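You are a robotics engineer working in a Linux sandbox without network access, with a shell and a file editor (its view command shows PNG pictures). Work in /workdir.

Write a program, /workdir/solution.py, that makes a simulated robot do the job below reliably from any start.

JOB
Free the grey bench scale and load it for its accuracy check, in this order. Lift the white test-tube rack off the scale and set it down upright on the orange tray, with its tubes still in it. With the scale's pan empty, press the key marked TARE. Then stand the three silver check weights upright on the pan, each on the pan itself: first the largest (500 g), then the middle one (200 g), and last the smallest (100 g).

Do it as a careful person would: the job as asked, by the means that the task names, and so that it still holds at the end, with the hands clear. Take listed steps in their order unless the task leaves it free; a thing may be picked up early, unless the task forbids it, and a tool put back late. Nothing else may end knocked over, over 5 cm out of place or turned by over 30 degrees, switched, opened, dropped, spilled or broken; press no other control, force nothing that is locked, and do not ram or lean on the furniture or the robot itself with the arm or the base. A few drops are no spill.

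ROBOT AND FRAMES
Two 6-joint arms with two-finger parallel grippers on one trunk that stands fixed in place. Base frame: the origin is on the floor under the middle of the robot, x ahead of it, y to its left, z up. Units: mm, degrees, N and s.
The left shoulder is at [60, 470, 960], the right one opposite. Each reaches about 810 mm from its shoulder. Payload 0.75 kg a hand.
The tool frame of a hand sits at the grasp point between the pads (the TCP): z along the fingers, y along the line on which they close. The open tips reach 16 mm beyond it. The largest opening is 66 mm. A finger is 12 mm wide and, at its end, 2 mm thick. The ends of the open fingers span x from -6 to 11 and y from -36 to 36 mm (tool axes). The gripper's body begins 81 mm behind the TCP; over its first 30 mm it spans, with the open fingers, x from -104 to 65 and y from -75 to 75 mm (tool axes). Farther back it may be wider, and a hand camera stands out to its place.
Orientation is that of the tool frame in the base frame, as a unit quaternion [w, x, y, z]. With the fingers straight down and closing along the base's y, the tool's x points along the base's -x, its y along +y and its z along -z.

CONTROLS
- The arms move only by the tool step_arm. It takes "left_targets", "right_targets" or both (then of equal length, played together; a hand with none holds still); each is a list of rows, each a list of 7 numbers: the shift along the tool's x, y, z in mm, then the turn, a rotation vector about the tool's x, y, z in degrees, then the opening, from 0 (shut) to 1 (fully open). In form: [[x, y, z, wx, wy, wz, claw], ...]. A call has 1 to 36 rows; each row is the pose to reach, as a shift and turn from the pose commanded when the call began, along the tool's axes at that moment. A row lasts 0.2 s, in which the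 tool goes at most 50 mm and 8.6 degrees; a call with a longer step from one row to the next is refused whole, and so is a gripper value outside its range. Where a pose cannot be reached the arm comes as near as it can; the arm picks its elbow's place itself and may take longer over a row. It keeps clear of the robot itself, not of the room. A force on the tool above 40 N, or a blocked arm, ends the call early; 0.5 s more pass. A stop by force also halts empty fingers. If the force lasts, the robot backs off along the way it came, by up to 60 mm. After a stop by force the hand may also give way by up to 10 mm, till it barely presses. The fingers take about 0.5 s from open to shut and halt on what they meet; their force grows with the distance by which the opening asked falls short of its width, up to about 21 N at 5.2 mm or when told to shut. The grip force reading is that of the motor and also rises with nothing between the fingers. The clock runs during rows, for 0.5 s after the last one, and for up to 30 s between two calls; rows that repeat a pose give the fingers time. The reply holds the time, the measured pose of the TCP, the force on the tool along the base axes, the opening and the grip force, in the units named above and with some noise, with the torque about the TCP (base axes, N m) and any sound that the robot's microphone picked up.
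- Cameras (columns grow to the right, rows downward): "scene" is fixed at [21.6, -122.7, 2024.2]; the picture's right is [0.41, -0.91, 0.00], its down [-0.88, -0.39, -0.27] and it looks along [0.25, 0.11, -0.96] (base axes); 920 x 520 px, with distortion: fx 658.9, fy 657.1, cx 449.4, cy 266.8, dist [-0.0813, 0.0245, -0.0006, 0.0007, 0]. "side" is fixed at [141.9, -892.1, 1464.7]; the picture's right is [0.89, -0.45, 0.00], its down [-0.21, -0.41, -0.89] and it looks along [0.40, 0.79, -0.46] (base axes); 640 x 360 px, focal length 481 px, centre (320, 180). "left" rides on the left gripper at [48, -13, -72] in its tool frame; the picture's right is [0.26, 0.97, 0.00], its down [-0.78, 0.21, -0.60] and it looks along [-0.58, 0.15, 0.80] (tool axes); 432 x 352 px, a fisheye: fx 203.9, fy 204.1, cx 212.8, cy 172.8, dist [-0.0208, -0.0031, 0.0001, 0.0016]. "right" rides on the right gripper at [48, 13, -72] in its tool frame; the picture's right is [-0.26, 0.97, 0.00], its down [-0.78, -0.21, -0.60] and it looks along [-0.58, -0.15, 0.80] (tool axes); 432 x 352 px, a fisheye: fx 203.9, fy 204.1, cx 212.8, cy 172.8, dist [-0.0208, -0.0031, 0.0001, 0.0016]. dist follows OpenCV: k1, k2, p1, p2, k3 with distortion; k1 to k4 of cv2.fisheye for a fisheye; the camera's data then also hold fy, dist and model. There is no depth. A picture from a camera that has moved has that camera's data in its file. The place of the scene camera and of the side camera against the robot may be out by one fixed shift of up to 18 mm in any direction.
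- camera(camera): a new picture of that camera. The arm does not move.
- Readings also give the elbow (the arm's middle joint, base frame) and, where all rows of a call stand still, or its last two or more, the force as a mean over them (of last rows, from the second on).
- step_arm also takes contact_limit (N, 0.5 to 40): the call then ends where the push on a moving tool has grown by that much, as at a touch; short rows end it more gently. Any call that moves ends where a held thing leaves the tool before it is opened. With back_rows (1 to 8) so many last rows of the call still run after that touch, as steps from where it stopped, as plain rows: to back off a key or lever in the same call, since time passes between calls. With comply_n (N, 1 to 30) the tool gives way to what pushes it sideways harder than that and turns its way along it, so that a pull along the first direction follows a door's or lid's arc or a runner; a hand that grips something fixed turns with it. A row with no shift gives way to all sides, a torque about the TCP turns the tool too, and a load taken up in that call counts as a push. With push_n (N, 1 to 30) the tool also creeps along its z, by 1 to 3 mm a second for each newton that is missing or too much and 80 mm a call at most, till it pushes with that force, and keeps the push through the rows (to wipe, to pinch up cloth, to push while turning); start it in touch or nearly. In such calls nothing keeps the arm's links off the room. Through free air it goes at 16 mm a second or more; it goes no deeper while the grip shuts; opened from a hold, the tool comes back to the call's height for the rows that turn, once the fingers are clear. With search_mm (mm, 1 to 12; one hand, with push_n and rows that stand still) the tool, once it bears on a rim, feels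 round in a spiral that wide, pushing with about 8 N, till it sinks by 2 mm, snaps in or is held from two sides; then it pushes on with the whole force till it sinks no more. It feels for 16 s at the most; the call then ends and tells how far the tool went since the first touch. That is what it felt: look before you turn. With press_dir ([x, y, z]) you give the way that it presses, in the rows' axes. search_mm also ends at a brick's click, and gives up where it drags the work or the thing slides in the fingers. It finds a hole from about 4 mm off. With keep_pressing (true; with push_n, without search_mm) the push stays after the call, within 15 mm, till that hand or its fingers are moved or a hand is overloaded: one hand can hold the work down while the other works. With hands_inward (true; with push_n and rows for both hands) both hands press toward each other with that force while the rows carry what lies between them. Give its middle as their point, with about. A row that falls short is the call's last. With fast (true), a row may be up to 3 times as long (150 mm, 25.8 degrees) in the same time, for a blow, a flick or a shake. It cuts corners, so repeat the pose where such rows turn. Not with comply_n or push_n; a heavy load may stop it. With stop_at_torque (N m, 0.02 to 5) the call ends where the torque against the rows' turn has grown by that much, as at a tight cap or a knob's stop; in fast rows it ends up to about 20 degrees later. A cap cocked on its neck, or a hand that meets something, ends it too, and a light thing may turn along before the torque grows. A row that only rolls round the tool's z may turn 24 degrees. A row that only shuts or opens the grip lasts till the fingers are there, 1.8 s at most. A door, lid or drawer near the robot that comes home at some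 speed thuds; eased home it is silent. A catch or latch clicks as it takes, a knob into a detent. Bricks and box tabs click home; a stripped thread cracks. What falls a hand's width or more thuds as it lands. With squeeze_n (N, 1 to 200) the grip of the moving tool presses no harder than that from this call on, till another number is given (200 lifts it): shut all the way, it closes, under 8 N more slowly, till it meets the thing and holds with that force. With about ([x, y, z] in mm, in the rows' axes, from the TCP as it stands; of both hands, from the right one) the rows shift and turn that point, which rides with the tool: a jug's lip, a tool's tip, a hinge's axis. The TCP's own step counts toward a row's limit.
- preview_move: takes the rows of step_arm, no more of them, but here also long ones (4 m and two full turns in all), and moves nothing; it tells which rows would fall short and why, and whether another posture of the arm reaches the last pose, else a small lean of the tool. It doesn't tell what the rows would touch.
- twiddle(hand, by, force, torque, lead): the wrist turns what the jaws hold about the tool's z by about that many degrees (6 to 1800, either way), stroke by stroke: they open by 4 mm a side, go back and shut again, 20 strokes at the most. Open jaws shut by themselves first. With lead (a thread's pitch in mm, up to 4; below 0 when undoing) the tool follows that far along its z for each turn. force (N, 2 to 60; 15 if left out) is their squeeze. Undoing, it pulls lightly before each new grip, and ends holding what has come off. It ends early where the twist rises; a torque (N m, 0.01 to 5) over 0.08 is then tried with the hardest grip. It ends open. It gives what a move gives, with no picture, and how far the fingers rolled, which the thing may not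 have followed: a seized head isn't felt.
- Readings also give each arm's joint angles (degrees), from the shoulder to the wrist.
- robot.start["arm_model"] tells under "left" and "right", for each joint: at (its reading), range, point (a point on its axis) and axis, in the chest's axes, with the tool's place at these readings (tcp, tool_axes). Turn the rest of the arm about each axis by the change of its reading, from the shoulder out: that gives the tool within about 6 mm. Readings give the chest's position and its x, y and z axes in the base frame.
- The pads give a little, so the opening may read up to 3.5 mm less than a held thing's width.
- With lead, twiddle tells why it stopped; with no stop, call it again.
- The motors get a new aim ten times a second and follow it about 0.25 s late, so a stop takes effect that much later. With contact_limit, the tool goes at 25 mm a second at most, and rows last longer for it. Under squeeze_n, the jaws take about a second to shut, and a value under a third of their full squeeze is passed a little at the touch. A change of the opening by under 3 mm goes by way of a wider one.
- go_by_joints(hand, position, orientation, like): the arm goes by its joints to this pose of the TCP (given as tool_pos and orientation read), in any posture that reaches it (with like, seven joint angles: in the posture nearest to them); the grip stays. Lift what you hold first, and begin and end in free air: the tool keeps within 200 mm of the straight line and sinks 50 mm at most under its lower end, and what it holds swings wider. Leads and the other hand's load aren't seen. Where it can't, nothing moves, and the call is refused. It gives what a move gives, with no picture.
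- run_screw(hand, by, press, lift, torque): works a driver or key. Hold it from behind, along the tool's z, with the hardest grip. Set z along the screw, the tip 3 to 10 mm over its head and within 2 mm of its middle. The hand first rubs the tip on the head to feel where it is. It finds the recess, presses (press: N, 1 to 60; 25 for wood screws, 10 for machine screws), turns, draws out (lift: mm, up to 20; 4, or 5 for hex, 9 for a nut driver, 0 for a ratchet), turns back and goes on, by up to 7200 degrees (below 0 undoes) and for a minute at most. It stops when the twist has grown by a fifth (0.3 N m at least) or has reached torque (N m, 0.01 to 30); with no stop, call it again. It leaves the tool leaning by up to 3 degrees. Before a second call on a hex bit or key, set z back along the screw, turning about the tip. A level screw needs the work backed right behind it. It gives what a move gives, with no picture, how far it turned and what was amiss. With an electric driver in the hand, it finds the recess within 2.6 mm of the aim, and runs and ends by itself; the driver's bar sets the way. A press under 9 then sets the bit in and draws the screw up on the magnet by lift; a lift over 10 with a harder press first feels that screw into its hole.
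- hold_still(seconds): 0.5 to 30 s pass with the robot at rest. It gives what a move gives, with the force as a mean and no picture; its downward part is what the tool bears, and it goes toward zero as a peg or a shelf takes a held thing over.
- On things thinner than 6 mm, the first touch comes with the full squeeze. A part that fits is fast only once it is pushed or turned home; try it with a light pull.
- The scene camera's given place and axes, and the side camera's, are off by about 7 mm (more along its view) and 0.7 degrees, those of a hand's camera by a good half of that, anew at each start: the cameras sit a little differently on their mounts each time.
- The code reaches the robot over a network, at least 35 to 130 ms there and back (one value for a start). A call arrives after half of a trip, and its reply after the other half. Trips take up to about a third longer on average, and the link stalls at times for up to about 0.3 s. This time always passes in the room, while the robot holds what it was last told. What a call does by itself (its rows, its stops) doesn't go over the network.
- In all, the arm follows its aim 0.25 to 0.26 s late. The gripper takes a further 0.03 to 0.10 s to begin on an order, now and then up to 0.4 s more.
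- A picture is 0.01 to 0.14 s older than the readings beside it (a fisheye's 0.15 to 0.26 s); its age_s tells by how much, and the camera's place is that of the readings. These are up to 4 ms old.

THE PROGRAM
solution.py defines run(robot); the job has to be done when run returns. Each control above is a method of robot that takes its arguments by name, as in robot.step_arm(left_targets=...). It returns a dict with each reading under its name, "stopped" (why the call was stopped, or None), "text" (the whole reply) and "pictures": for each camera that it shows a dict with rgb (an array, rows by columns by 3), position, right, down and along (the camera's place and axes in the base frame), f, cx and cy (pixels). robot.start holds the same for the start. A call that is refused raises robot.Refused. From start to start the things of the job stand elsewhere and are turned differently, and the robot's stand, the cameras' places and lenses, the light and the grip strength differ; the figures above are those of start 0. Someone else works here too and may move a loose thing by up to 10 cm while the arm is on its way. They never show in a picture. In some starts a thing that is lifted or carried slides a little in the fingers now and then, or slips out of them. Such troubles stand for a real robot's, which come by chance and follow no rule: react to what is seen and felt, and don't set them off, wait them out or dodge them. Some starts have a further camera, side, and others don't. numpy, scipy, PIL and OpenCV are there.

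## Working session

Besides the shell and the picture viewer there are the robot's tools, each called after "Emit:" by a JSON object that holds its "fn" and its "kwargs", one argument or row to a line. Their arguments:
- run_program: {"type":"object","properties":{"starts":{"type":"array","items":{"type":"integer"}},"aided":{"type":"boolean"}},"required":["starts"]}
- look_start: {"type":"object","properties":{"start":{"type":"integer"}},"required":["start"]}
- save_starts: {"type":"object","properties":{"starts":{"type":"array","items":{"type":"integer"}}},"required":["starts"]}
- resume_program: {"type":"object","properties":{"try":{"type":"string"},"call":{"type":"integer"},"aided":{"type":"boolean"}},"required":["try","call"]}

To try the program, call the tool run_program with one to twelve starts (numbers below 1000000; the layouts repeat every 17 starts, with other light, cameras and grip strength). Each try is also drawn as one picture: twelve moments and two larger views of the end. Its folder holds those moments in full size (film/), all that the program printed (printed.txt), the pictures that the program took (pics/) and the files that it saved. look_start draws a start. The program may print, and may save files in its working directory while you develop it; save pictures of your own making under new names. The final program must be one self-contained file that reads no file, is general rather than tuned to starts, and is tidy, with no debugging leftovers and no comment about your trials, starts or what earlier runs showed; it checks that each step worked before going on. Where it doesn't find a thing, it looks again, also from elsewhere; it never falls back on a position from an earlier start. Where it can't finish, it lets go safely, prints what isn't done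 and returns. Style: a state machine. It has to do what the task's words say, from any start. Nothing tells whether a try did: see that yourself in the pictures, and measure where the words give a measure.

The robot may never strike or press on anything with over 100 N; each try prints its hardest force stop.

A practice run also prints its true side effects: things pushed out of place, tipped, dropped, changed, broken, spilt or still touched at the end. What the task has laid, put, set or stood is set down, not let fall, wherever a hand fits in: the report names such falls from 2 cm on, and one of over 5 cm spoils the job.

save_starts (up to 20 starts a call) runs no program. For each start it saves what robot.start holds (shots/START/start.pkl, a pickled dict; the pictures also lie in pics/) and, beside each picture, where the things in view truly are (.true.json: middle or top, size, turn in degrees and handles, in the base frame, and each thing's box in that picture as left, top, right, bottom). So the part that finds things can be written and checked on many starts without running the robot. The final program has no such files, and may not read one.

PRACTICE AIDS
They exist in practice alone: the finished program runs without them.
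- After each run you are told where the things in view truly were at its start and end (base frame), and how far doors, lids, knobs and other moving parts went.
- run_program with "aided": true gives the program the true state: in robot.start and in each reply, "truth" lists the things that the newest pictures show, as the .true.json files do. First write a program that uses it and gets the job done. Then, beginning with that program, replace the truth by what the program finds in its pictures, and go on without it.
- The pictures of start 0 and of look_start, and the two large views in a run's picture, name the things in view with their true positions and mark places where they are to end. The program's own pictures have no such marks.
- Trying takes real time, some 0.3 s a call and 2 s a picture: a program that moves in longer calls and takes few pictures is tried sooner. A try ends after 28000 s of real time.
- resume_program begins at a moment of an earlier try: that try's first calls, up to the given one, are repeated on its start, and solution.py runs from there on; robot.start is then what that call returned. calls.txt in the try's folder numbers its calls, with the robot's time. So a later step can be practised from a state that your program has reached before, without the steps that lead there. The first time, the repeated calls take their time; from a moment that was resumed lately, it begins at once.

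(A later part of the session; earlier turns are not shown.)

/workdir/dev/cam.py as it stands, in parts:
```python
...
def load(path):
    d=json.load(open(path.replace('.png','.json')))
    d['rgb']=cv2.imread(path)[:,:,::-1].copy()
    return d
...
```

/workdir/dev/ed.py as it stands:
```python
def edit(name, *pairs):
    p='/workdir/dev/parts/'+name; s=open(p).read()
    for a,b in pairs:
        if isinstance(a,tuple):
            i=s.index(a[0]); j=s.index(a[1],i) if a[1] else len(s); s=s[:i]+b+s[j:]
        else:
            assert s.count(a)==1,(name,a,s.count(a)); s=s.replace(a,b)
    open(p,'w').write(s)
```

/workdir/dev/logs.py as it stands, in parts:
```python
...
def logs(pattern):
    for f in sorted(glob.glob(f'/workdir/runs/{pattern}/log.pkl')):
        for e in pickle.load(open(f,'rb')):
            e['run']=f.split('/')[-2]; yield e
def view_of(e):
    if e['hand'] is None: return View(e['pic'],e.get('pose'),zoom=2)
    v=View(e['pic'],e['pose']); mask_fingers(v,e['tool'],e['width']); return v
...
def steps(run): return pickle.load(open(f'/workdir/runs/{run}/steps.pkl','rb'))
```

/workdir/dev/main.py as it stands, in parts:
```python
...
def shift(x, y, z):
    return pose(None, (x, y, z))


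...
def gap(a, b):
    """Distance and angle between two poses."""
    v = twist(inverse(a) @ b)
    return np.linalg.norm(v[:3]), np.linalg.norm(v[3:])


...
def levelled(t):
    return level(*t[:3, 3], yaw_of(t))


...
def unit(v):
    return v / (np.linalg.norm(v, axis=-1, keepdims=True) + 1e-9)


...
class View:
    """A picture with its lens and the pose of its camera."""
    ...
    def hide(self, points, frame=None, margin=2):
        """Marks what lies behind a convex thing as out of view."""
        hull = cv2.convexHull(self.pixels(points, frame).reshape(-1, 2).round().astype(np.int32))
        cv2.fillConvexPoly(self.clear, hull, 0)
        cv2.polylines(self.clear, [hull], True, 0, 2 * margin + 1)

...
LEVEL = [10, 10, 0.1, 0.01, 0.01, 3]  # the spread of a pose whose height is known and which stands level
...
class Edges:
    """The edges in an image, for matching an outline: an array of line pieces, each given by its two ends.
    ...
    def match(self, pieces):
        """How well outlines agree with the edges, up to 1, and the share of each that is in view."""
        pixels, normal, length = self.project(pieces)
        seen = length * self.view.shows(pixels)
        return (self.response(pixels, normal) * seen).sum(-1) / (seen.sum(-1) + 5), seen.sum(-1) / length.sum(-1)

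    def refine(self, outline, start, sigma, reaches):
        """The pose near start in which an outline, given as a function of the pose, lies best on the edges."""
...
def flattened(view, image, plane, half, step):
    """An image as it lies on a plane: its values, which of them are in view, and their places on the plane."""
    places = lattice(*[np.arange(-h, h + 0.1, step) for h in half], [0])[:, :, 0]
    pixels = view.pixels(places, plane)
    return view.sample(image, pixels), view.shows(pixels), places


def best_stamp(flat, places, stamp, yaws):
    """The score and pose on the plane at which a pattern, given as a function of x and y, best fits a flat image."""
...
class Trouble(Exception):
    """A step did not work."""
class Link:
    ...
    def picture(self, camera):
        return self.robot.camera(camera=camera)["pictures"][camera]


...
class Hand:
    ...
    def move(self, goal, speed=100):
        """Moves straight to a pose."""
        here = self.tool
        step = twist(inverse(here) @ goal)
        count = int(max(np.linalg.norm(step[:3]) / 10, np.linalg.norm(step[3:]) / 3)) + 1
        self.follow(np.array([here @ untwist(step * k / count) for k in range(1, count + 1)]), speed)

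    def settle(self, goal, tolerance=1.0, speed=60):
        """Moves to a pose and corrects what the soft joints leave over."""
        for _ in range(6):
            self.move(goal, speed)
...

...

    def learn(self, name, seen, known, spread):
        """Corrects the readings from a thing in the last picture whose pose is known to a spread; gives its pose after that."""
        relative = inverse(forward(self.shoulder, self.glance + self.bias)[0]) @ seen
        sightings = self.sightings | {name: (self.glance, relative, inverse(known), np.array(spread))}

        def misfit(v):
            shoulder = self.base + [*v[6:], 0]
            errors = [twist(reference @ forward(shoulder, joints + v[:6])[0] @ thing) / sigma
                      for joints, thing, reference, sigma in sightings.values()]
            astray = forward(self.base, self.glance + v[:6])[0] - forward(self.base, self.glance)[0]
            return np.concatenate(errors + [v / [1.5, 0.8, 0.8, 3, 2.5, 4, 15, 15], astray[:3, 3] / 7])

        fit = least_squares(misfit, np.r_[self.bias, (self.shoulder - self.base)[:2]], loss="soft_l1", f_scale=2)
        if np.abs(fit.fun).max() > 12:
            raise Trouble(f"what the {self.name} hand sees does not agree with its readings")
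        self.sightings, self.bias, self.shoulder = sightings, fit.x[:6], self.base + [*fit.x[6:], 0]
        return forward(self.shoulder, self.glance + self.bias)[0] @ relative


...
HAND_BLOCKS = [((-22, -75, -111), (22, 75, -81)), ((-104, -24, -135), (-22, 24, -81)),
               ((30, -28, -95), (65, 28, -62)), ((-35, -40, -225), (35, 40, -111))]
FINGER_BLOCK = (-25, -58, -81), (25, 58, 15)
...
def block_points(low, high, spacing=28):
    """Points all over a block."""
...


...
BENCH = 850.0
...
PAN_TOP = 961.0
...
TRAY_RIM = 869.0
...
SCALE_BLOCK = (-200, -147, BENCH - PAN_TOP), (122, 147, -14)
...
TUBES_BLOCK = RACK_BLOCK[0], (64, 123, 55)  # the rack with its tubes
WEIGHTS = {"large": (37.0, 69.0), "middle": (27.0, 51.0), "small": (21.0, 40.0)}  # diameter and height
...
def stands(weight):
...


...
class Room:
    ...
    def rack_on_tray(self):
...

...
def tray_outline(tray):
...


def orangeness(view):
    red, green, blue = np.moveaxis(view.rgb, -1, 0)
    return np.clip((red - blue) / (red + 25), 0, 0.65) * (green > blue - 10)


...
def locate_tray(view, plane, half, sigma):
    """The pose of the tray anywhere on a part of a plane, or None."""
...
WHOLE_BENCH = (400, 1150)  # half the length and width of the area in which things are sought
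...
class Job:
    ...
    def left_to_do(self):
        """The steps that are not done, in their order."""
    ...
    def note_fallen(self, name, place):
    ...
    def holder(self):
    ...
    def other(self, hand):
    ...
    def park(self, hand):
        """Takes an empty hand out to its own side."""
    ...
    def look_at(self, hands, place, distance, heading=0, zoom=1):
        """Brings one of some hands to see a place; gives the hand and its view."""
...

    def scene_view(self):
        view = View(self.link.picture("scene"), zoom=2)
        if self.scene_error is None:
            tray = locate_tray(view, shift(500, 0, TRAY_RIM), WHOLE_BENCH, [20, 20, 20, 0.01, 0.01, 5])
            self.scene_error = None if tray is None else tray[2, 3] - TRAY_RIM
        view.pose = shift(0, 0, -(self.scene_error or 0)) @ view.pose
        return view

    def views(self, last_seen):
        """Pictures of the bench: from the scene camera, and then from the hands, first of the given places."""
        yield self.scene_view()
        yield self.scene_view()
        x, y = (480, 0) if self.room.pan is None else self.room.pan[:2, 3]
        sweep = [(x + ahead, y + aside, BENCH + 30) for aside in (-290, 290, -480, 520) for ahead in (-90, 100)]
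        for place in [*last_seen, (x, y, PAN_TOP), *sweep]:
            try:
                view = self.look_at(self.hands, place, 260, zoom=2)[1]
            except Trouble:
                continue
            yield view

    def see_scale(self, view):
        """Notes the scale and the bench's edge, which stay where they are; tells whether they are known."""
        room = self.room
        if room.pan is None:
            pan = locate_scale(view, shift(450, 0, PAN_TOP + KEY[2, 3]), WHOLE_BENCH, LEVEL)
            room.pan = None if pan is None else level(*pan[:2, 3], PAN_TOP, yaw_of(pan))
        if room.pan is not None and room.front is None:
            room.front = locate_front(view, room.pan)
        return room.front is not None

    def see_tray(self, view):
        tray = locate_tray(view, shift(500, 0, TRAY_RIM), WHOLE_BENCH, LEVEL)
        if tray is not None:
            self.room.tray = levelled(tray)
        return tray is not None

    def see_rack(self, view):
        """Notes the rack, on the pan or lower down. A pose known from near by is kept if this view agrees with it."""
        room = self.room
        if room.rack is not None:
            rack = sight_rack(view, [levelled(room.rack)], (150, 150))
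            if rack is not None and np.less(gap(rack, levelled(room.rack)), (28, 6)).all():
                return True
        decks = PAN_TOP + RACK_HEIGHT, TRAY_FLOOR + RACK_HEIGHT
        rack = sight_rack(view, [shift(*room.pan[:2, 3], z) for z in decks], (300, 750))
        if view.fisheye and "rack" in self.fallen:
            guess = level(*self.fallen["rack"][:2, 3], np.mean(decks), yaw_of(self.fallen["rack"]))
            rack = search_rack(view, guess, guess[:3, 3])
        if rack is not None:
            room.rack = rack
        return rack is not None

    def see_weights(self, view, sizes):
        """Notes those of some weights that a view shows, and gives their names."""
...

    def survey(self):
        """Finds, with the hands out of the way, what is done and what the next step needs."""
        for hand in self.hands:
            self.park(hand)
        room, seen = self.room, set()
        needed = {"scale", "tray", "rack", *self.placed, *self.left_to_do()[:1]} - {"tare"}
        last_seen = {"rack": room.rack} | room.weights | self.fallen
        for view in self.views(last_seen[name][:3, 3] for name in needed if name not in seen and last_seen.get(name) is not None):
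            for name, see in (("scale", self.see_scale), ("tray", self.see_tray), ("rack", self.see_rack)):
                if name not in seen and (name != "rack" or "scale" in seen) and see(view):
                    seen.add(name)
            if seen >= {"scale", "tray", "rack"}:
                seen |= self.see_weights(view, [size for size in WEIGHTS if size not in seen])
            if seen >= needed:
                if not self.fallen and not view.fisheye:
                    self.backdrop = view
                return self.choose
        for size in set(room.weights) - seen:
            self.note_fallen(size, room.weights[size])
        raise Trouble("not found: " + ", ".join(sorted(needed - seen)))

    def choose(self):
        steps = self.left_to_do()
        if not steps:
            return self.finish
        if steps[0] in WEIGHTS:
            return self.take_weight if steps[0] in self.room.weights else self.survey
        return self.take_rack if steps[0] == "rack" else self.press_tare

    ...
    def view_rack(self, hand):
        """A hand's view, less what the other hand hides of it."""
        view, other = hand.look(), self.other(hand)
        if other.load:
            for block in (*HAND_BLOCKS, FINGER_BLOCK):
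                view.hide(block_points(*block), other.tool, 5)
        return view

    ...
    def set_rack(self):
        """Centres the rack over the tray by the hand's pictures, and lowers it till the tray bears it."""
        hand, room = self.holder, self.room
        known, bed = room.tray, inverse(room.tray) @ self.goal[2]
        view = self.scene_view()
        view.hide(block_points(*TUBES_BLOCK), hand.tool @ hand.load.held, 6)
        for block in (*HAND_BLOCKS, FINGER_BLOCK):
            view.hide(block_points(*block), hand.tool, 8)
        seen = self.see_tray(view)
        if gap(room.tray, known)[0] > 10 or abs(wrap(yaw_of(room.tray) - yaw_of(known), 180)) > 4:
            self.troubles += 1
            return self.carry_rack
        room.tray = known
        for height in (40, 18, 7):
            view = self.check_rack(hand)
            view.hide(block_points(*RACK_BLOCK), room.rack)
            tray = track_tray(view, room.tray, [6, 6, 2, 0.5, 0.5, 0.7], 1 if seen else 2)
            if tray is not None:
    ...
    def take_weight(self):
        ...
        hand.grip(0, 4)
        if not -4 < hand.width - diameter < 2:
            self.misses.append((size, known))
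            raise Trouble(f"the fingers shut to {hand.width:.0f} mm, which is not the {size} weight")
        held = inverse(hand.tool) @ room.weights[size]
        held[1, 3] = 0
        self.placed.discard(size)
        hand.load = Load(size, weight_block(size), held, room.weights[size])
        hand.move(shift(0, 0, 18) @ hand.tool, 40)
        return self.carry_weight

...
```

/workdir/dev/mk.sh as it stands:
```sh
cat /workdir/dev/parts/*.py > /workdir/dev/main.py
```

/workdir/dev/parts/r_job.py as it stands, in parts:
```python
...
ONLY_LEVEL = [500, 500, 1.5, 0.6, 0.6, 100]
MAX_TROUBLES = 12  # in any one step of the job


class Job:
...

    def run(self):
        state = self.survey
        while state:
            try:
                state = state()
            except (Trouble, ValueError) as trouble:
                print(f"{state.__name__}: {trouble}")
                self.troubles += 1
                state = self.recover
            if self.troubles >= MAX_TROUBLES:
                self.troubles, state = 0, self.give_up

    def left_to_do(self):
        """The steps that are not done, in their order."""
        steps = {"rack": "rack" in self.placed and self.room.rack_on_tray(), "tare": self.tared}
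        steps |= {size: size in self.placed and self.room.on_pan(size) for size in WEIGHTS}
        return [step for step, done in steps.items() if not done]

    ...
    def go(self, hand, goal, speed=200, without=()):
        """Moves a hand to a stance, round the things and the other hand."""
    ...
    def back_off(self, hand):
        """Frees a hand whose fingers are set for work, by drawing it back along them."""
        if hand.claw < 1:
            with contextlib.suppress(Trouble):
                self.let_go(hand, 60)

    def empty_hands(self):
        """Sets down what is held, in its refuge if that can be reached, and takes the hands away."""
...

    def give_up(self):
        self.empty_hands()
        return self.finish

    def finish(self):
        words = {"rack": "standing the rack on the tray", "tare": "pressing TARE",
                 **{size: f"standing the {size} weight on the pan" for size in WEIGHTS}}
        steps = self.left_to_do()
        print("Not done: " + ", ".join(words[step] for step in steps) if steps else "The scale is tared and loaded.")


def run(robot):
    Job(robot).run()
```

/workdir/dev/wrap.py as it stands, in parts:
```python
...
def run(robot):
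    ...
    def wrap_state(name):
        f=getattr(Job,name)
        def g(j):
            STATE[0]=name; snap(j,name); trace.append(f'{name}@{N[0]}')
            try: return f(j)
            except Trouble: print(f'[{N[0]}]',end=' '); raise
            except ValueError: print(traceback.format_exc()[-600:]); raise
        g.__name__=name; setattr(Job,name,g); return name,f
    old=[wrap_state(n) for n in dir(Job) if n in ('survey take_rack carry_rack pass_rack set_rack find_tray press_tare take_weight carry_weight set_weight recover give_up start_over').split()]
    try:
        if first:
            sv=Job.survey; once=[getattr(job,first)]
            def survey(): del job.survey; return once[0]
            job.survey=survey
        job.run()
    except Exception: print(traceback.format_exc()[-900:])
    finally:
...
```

```bash
cd /workdir; cp dev/main.py dev/main_020.py; cat > dev/x.py <<'E'
from ed import edit
edit('o_find.py',
('''def orangeness(view):
    red, green, blue = np.moveaxis(view.rgb, -1, 0)
''','''def orangeness(view):
    white = np.median(view.rgb[view.rgb[..., 2] >= np.percentile(view.rgb[..., 2], 85)], 0) + 1
    red, green, blue = np.moveaxis(view.rgb * (white.mean() / white), -1, 0)
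'''))
edit('r_job.py',
(('    def scene_view(self):','    def see_scale(self, view):'),'''    def scene_view(self):
        """The scene camera's view, less what a hand with a load hides of it."""
        view = View(self.link.picture("scene"), zoom=2)
        if self.scene_error is None:
            tray = locate_tray(view, shift(500, 0, TRAY_RIM), WHOLE_BENCH, [20, 20, 20, 0.01, 0.01, 5])
            self.scene_error = None if tray is None else tray[2, 3] - TRAY_RIM
        view.pose = shift(0, 0, -(self.scene_error or 0)) @ view.pose
        if self.holder:
            self.holder.hide_in(view)
        return view

    def views(self, names):
        """Pictures of the bench: from the scene camera, then from the hands, first of where the named things were."""
        for hand in self.hands:
            self.park(hand)
        yield self.scene_view()
        yield self.scene_view()
        last_seen = {"rack": self.room.rack} | self.room.weights | self.fallen
        places = [last_seen[name][:3, 3] for name in sorted(names) if last_seen.get(name) is not None]
        x, y = (480, 0) if self.room.pan is None else self.room.pan[:2, 3]
        sweep = [(x + ahead, y + aside, BENCH + 30) for aside in (-290, 290, -480, 520) for ahead in (-90, 100)]
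        for place in [*places, (x, y, PAN_TOP), *sweep]:
            try:
                view = self.look_at(self.hands, place, 260, zoom=2)[1]
            except Trouble:
                continue
            yield view

'''),
(('    def see_tray(self, view):','    def see_rack(self, view):'),'''    def see_tray(self, view):
        """Notes the tray. One that the rack hides counts as seen while the rack stands within it."""
        room, hand = self.room, self.holder
        rack = hand.tool @ hand.load.held if hand else room.rack
        view.hide(block_points(*SCALE_BLOCK), room.pan, 0)
        if rack is not None:
            view.hide(block_points(*TUBES_BLOCK), rack, 6 if hand else 0)
        tray = locate_tray(view, shift(500, 0, TRAY_RIM), WHOLE_BENCH, LEVEL)
        if tray is not None:
            room.tray = levelled(tray)
        return tray is not None or not hand and room.rack_on_tray()

'''),
(('    def survey(self):','    def choose(self):'),'''    def survey(self):
        """Finds the scale, the rack and the tray."""
        missing = {"scale", "rack", "tray"}
        for view in self.views(missing):
            for name, see in (("scale", self.see_scale), ("rack", self.see_rack), ("tray", self.see_tray)):
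                if name in missing and (name == "scale" or "scale" not in missing) and see(view):
                    missing.remove(name)
            if not missing:
                return self.find_weights
        raise Trouble("not found: " + ", ".join(sorted(missing)))

    def find_weights(self):
        """Looks for all the weights, till those on the pan and the one whose turn it is are found."""
        unseen = list(WEIGHTS)
        missing = WEIGHTS.keys() & {*self.placed, *self.left_to_do()[:1]}
        for view in self.views(missing):
            for size in self.see_weights(view, unseen):
                unseen.remove(size)
                missing.discard(size)
            if not missing:
                if not self.fallen and not view.fisheye:
                    self.backdrop = view
                return self.choose
        for size in self.room.weights.keys() & unseen:
            self.note_fallen(size, self.room.weights[size])
        raise Trouble("weights not found: " + ", ".join(sorted(missing)))

'''),
("return self.take_weight if steps[0] in self.room.weights else self.survey","return self.take_weight if steps[0] in self.room.weights else self.find_weights"),
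('''        if other.load:
            for block in (*HAND_BLOCKS, FINGER_BLOCK):
                view.hide(block_points(*block), other.tool, 5)
''','''        if other.load:
            other.hide_in(view)
'''),
('''        view = self.scene_view()
        view.hide(block_points(*TUBES_BLOCK), hand.tool @ hand.load.held, 6)
        for block in (*HAND_BLOCKS, FINGER_BLOCK):
            view.hide(block_points(*block), hand.tool, 8)
        seen = self.see_tray(view)
''','''        seen = self.see_tray(self.scene_view())
'''),
("        hand.move(shift(0, 0, 18) @ hand.tool, 40)\n","        hand.settle(shift(0, 0, 18) @ hand.tool, 5, 40)\n"),
)
edit('e_hand.py',
('''    def learn(self, name''','''    def hide_in(self, view):
        """Marks what lies behind this hand as out of another camera's view."""
        for block in (*HAND_BLOCKS, FINGER_BLOCK):
            view.hide(block_points(*block), self.tool, 5 if view.fisheye else 8)

    def learn(self, name'''))
E
cd dev; python x.py && sh mk.sh; sed -i "s/'survey take_rack/'survey find_weights take_rack/" wrap.py; grep -n "find_weights" wrap.py | cut -c1-120
cat > t_ty2.py <<'E'
# tray finding in every logged scene picture, old against new
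from logs import *
import main_020 as old, sys, types
bad=0;n=0
for e in logs(sys.argv[1]):
    R=e['room']
    if e['hand'] is not None or R['pan'] is None or e['tag'] not in('survey','take_rack'): continue
    v=view_of(e); ov=old.View(e['pic'],e['pose'],zoom=2)
    o=old.locate_tray(ov, shift(500, 0, TRAY_RIM), WHOLE_BENCH, LEVEL)
    v.hide(block_points(*SCALE_BLOCK), R['pan'], 0)
    if R['rack'] is not None: v.hide(block_points(*TUBES_BLOCK), R['rack'], 0)
    flat, seen, places = flattened(v, orangeness(v), shift(500, 0, TRAY_RIM), WHOLE_BENCH, 4)
    score, place = best_stamp(np.clip(flat / 0.15 - 1, -0.5, 1) * seen, places, tray_stamp, np.arange(-90, 90, 3))
    edges = Edges(v, orangeness(v), 0.015)
    tray = edges.refine(tray_outline, shift(500, 0, TRAY_RIM)@place, LEVEL, [14, 7, 3])
    runs = np.abs(unit(np.diff(tray_outline(np.eye(4)), axis=1)[:, 0]))
    agreement, share = np.transpose([edges.match(tray_outline(tray)[runs[:, axis] > 0.5]) for axis in (0, 1)])
    key=(e['run'],R['rack'] is not None and R['rack'][2,3]<950)
    if key in globals().setdefault('done',set()): continue
    done.add(key)
    print(e['run'],e['n'],'old',None if o is None else np.round(gap(o,R['tray']),1),'new',np.round(gap(tray,R['tray']),1),'%.2f'%score,np.round(agreement*100),np.round(share*100))
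E
python t_ty.py '0[12][0789]_*'; timeout 500 python t_ty2.py '0[12][089]_*'
```

```text
73:    old=[wrap_state(n) for n in dir(Job) if n in ('survey find_weights take_rack carry_rack pass_rack set_rack find_t
017_start0 5 left score 0.59 [-29.2   3.8] 0 agr [70. 69.] [100.  59.] in 0.33 out 0.01 gap [24.  4.]
017_start11 6 left score 0.47 [ -1.2 -12.2] 0 agr [74. 70.] [53. 78.] in 0.53 out 0.00 gap [7. 7.]
017_start12 5 left score 0.41 [-17.2 -12.2] 0 agr [71. 78.] [15. 76.] in 0.47 out 0.00 gap [16.  6.]
017_start14 5 left score 0.42 [ 2.8 55.8] 3 agr [76. 76.] [53. 73.] in 0.53 out 0.00 gap [50.  6.]
017_start16 5 left score 0.39 [-9.2 11.8] -3 agr [67. 64.] [15. 73.] in 0.48 out 0.00 gap [9. 3.]
017_start3 6 left score 0.45 [-21.2  -4.2] 0 agr [64. 76.] [10. 76.] in 0.41 out 0.00 gap [24.  2.]
017_start7 5 left score 0.38 [-9.2 -4.2] 0 agr [62. 72.] [16. 73.] in 0.65 out 0.00 gap [8. 2.]
017_start8 6 left score 0.43 [-25.2  -0.2] 0 agr [68. 76.] [30. 80.] in 0.33 out 0.00 gap [23.  5.]
018_start17 5 left score 0.62 [-25.2  15.8] 0 agr [74. 75.] [100.  65.] in 0.53 out 0.02 gap [24.  4.]
018_start29 5 left score 0.44 [-25.2  -8.2] 0 agr [73. 77.] [19. 76.] in 0.46 out 0.01 gap [19.  6.]
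018_start7 5 left score 0.38 [-9.2 -4.2] 0 agr [64. 72.] [16. 71.] in 0.65 out 0.00 gap [8. 2.]
018_start9 5 left score 0.44 [-21.2  -8.2] -3 agr [69. 73.] [22. 75.] in 0.50 out 0.00 gap [24.  2.]
020_start36 6 left score 0.52 [ 10.8 -20.2] 3 agr [62. 76.] [73. 86.] in 0.57 out 0.03 gap [19.  3.]
020_start37 5 left score 0.47 [ 26.8 -12.2] 0 agr [64. 68.] [35. 79.] in 0.28 out 0.00 gap [27.  2.]
020_start38 6 left score 0.50 [ 2.8 15.8] 0 agr [63. 73.] [81. 46.] in 0.49 out 0.01 gap [4. 2.]
020_start39 5 left score 0.45 [-25.2  19.8] 0 agr [73. 74.] [74. 74.] in 0.46 out 0.00 gap [20.  9.]
020_start40 6 left score 0.51 [10.8 -4.2] 3 agr [73. 76.] [45. 81.] in 0.41 out 0.00 gap [10.  2.]
020_start40 11 left score 0.45 [10.8 -0.2] 3 agr [72. 75.] [20. 74.] in 0.47 out 0.00 gap [5. 3.]
020_start47 5 left score 0.38 [  6.8 -20.2] 0 agr [71. 70.] [33. 81.] in 0.52 out 0.05 gap [19.  5.]
020_start49 5 left score 0.44 [-1.2 -8.2] -3 agr [73. 80.] [19. 76.] in 0.58 out 0.01 gap [12.  5.]
018_start17 7 old [0. 0.] new [0. 0.] 0.73 [73. 70.] [100. 100.]
018_start17 143 old [0.6 0.3] new [0.5 0.3] 0.54 [72. 70.] [100. 100.]
018_start29 7 old [0. 0.] new [0. 0.] 0.71 [70. 74.] [100. 100.]
018_start29 95 old [4.7 0.1] new [4.5 0.1] 0.44 [67. 74.] [ 65. 100.]
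018_start7 7 old [0. 0.] new [0.1 0. ] 0.72 [70. 71.] [100. 100.]
018_start7 91 old [1.5 0.2] new [1.5 0.2] 0.46 [70. 71.] [ 66. 100.]
018_start9 7 old [0. 0.] new [0. 0.] 0.72 [70. 73.] [95. 90.]
018_start9 93 old [4.3 0.2] new [4.3 0.2] 0.47 [71. 73.] [95. 90.]
020_start36 9 old [0. 0.] new [0. 0.] 0.63 [58. 70.] [78. 87.]
020_start36 102 old [3.1 0.2] new [3.1 0.2] 0.42 [57. 70.] [78. 87.]
020_start37 7 old [0. 0.] new [0. 0.] 0.73 [63. 66.] [100. 100.]
020_start37 103 old [0.9 0.3] new [0.9 0.3] 0.48 [63. 67.] [100. 100.]
020_start38 9 old [0. 0.] new [0. 0.] 0.66 [72. 70.] [80. 88.]
020_start38 114 old [1.6 1. ] new [1.6 1. ] 0.47 [72. 70.] [80. 88.]
020_start39 7 old [0. 0.] new [0. 0.] 0.72 [70. 71.] [100. 100.]
020_start39 129 old [2.8 0.4] new [2.4 0.5] 0.36 [66. 69.] [65. 59.]
020_start40 9 old [0. 0.] new [0.3 0. ] 0.66 [69. 74.] [74. 98.]
020_start40 151 old [3.2 0.3] new [3.6 0.2] 0.38 [65. 73.] [63. 62.]
020_start44 7 old [0. 0.] new [0.3 0. ] 0.61 [71. 74.] [ 55. 100.]
020_start44 62 old None new [2.5 0.2] 0.44 [66. 74.] [ 21. 100.]
020_start47 7 old [0. 0.] new [0. 0.] 0.71 [72. 74.] [100. 100.]
020_start47 87 old [3.9 0.1] new [3.9 0.1] 0.52 [73. 74.] [100. 100.]
020_start49 7 old [0. 0.] new [0. 0.] 0.72 [70. 74.] [100. 100.]
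020_start49 68 old [1.1 0. ] new [1. 0.] 0.48 [70. 74.] [ 65. 100.]
```

```bash
cd /workdir/dev; cat > x.py <<'E'
from ed import edit
edit('r_job.py',
('''MAX_TROUBLES = 12  # in any one step of the job
''','''MAX_TROUBLES = 12  # in any one step of the job
MAX_STATES = 300
'''),
(('    def run(self):\n        state','    def left_to_do'),'''    def run(self):
        state = self.survey
        for _ in range(MAX_STATES):
            try:
                state = state()
            except (Trouble, ValueError) as trouble:
                print(f"{state.__name__}: {trouble}")
                self.troubles += 1
                state = self.recover
            if state == self.finish or self.troubles >= MAX_TROUBLES:
                break
        self.finish()

'''),
(('    def give_up(self):','def run(robot)'),'''    def finish(self):
        """Leaves the hands empty and out of the way, and tells how the job stands."""
        self.empty_hands()
        words = {"rack": "standing the rack on the tray", "tare": "pressing TARE",
                 **{size: f"standing the {size} weight on the pan" for size in WEIGHTS}}
        steps = self.left_to_do()
        print("Not done: " + ", ".join(words[step] for step in steps) if steps else "The scale is tared and loaded.")


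'''),
('''                with contextlib.suppress(Trouble):
                    self.go(hand, shift(0, 0, 20)''','''                with contextlib.suppress(Trouble, ValueError):
                    self.go(hand, shift(0, 0, 20)'''),
('''            with contextlib.suppress(Trouble):
                self.park(hand)''','''            with contextlib.suppress(Trouble, ValueError):
                self.park(hand)'''),
)
E
python x.py && sh mk.sh && python -c "import main" && sed -i "s/ give_up start_over/ start_over/" wrap.py; cat /workdir/solution.py
```

```text
import sys
sys.path.insert(0, "/workdir/dev")
from wrap import run
```

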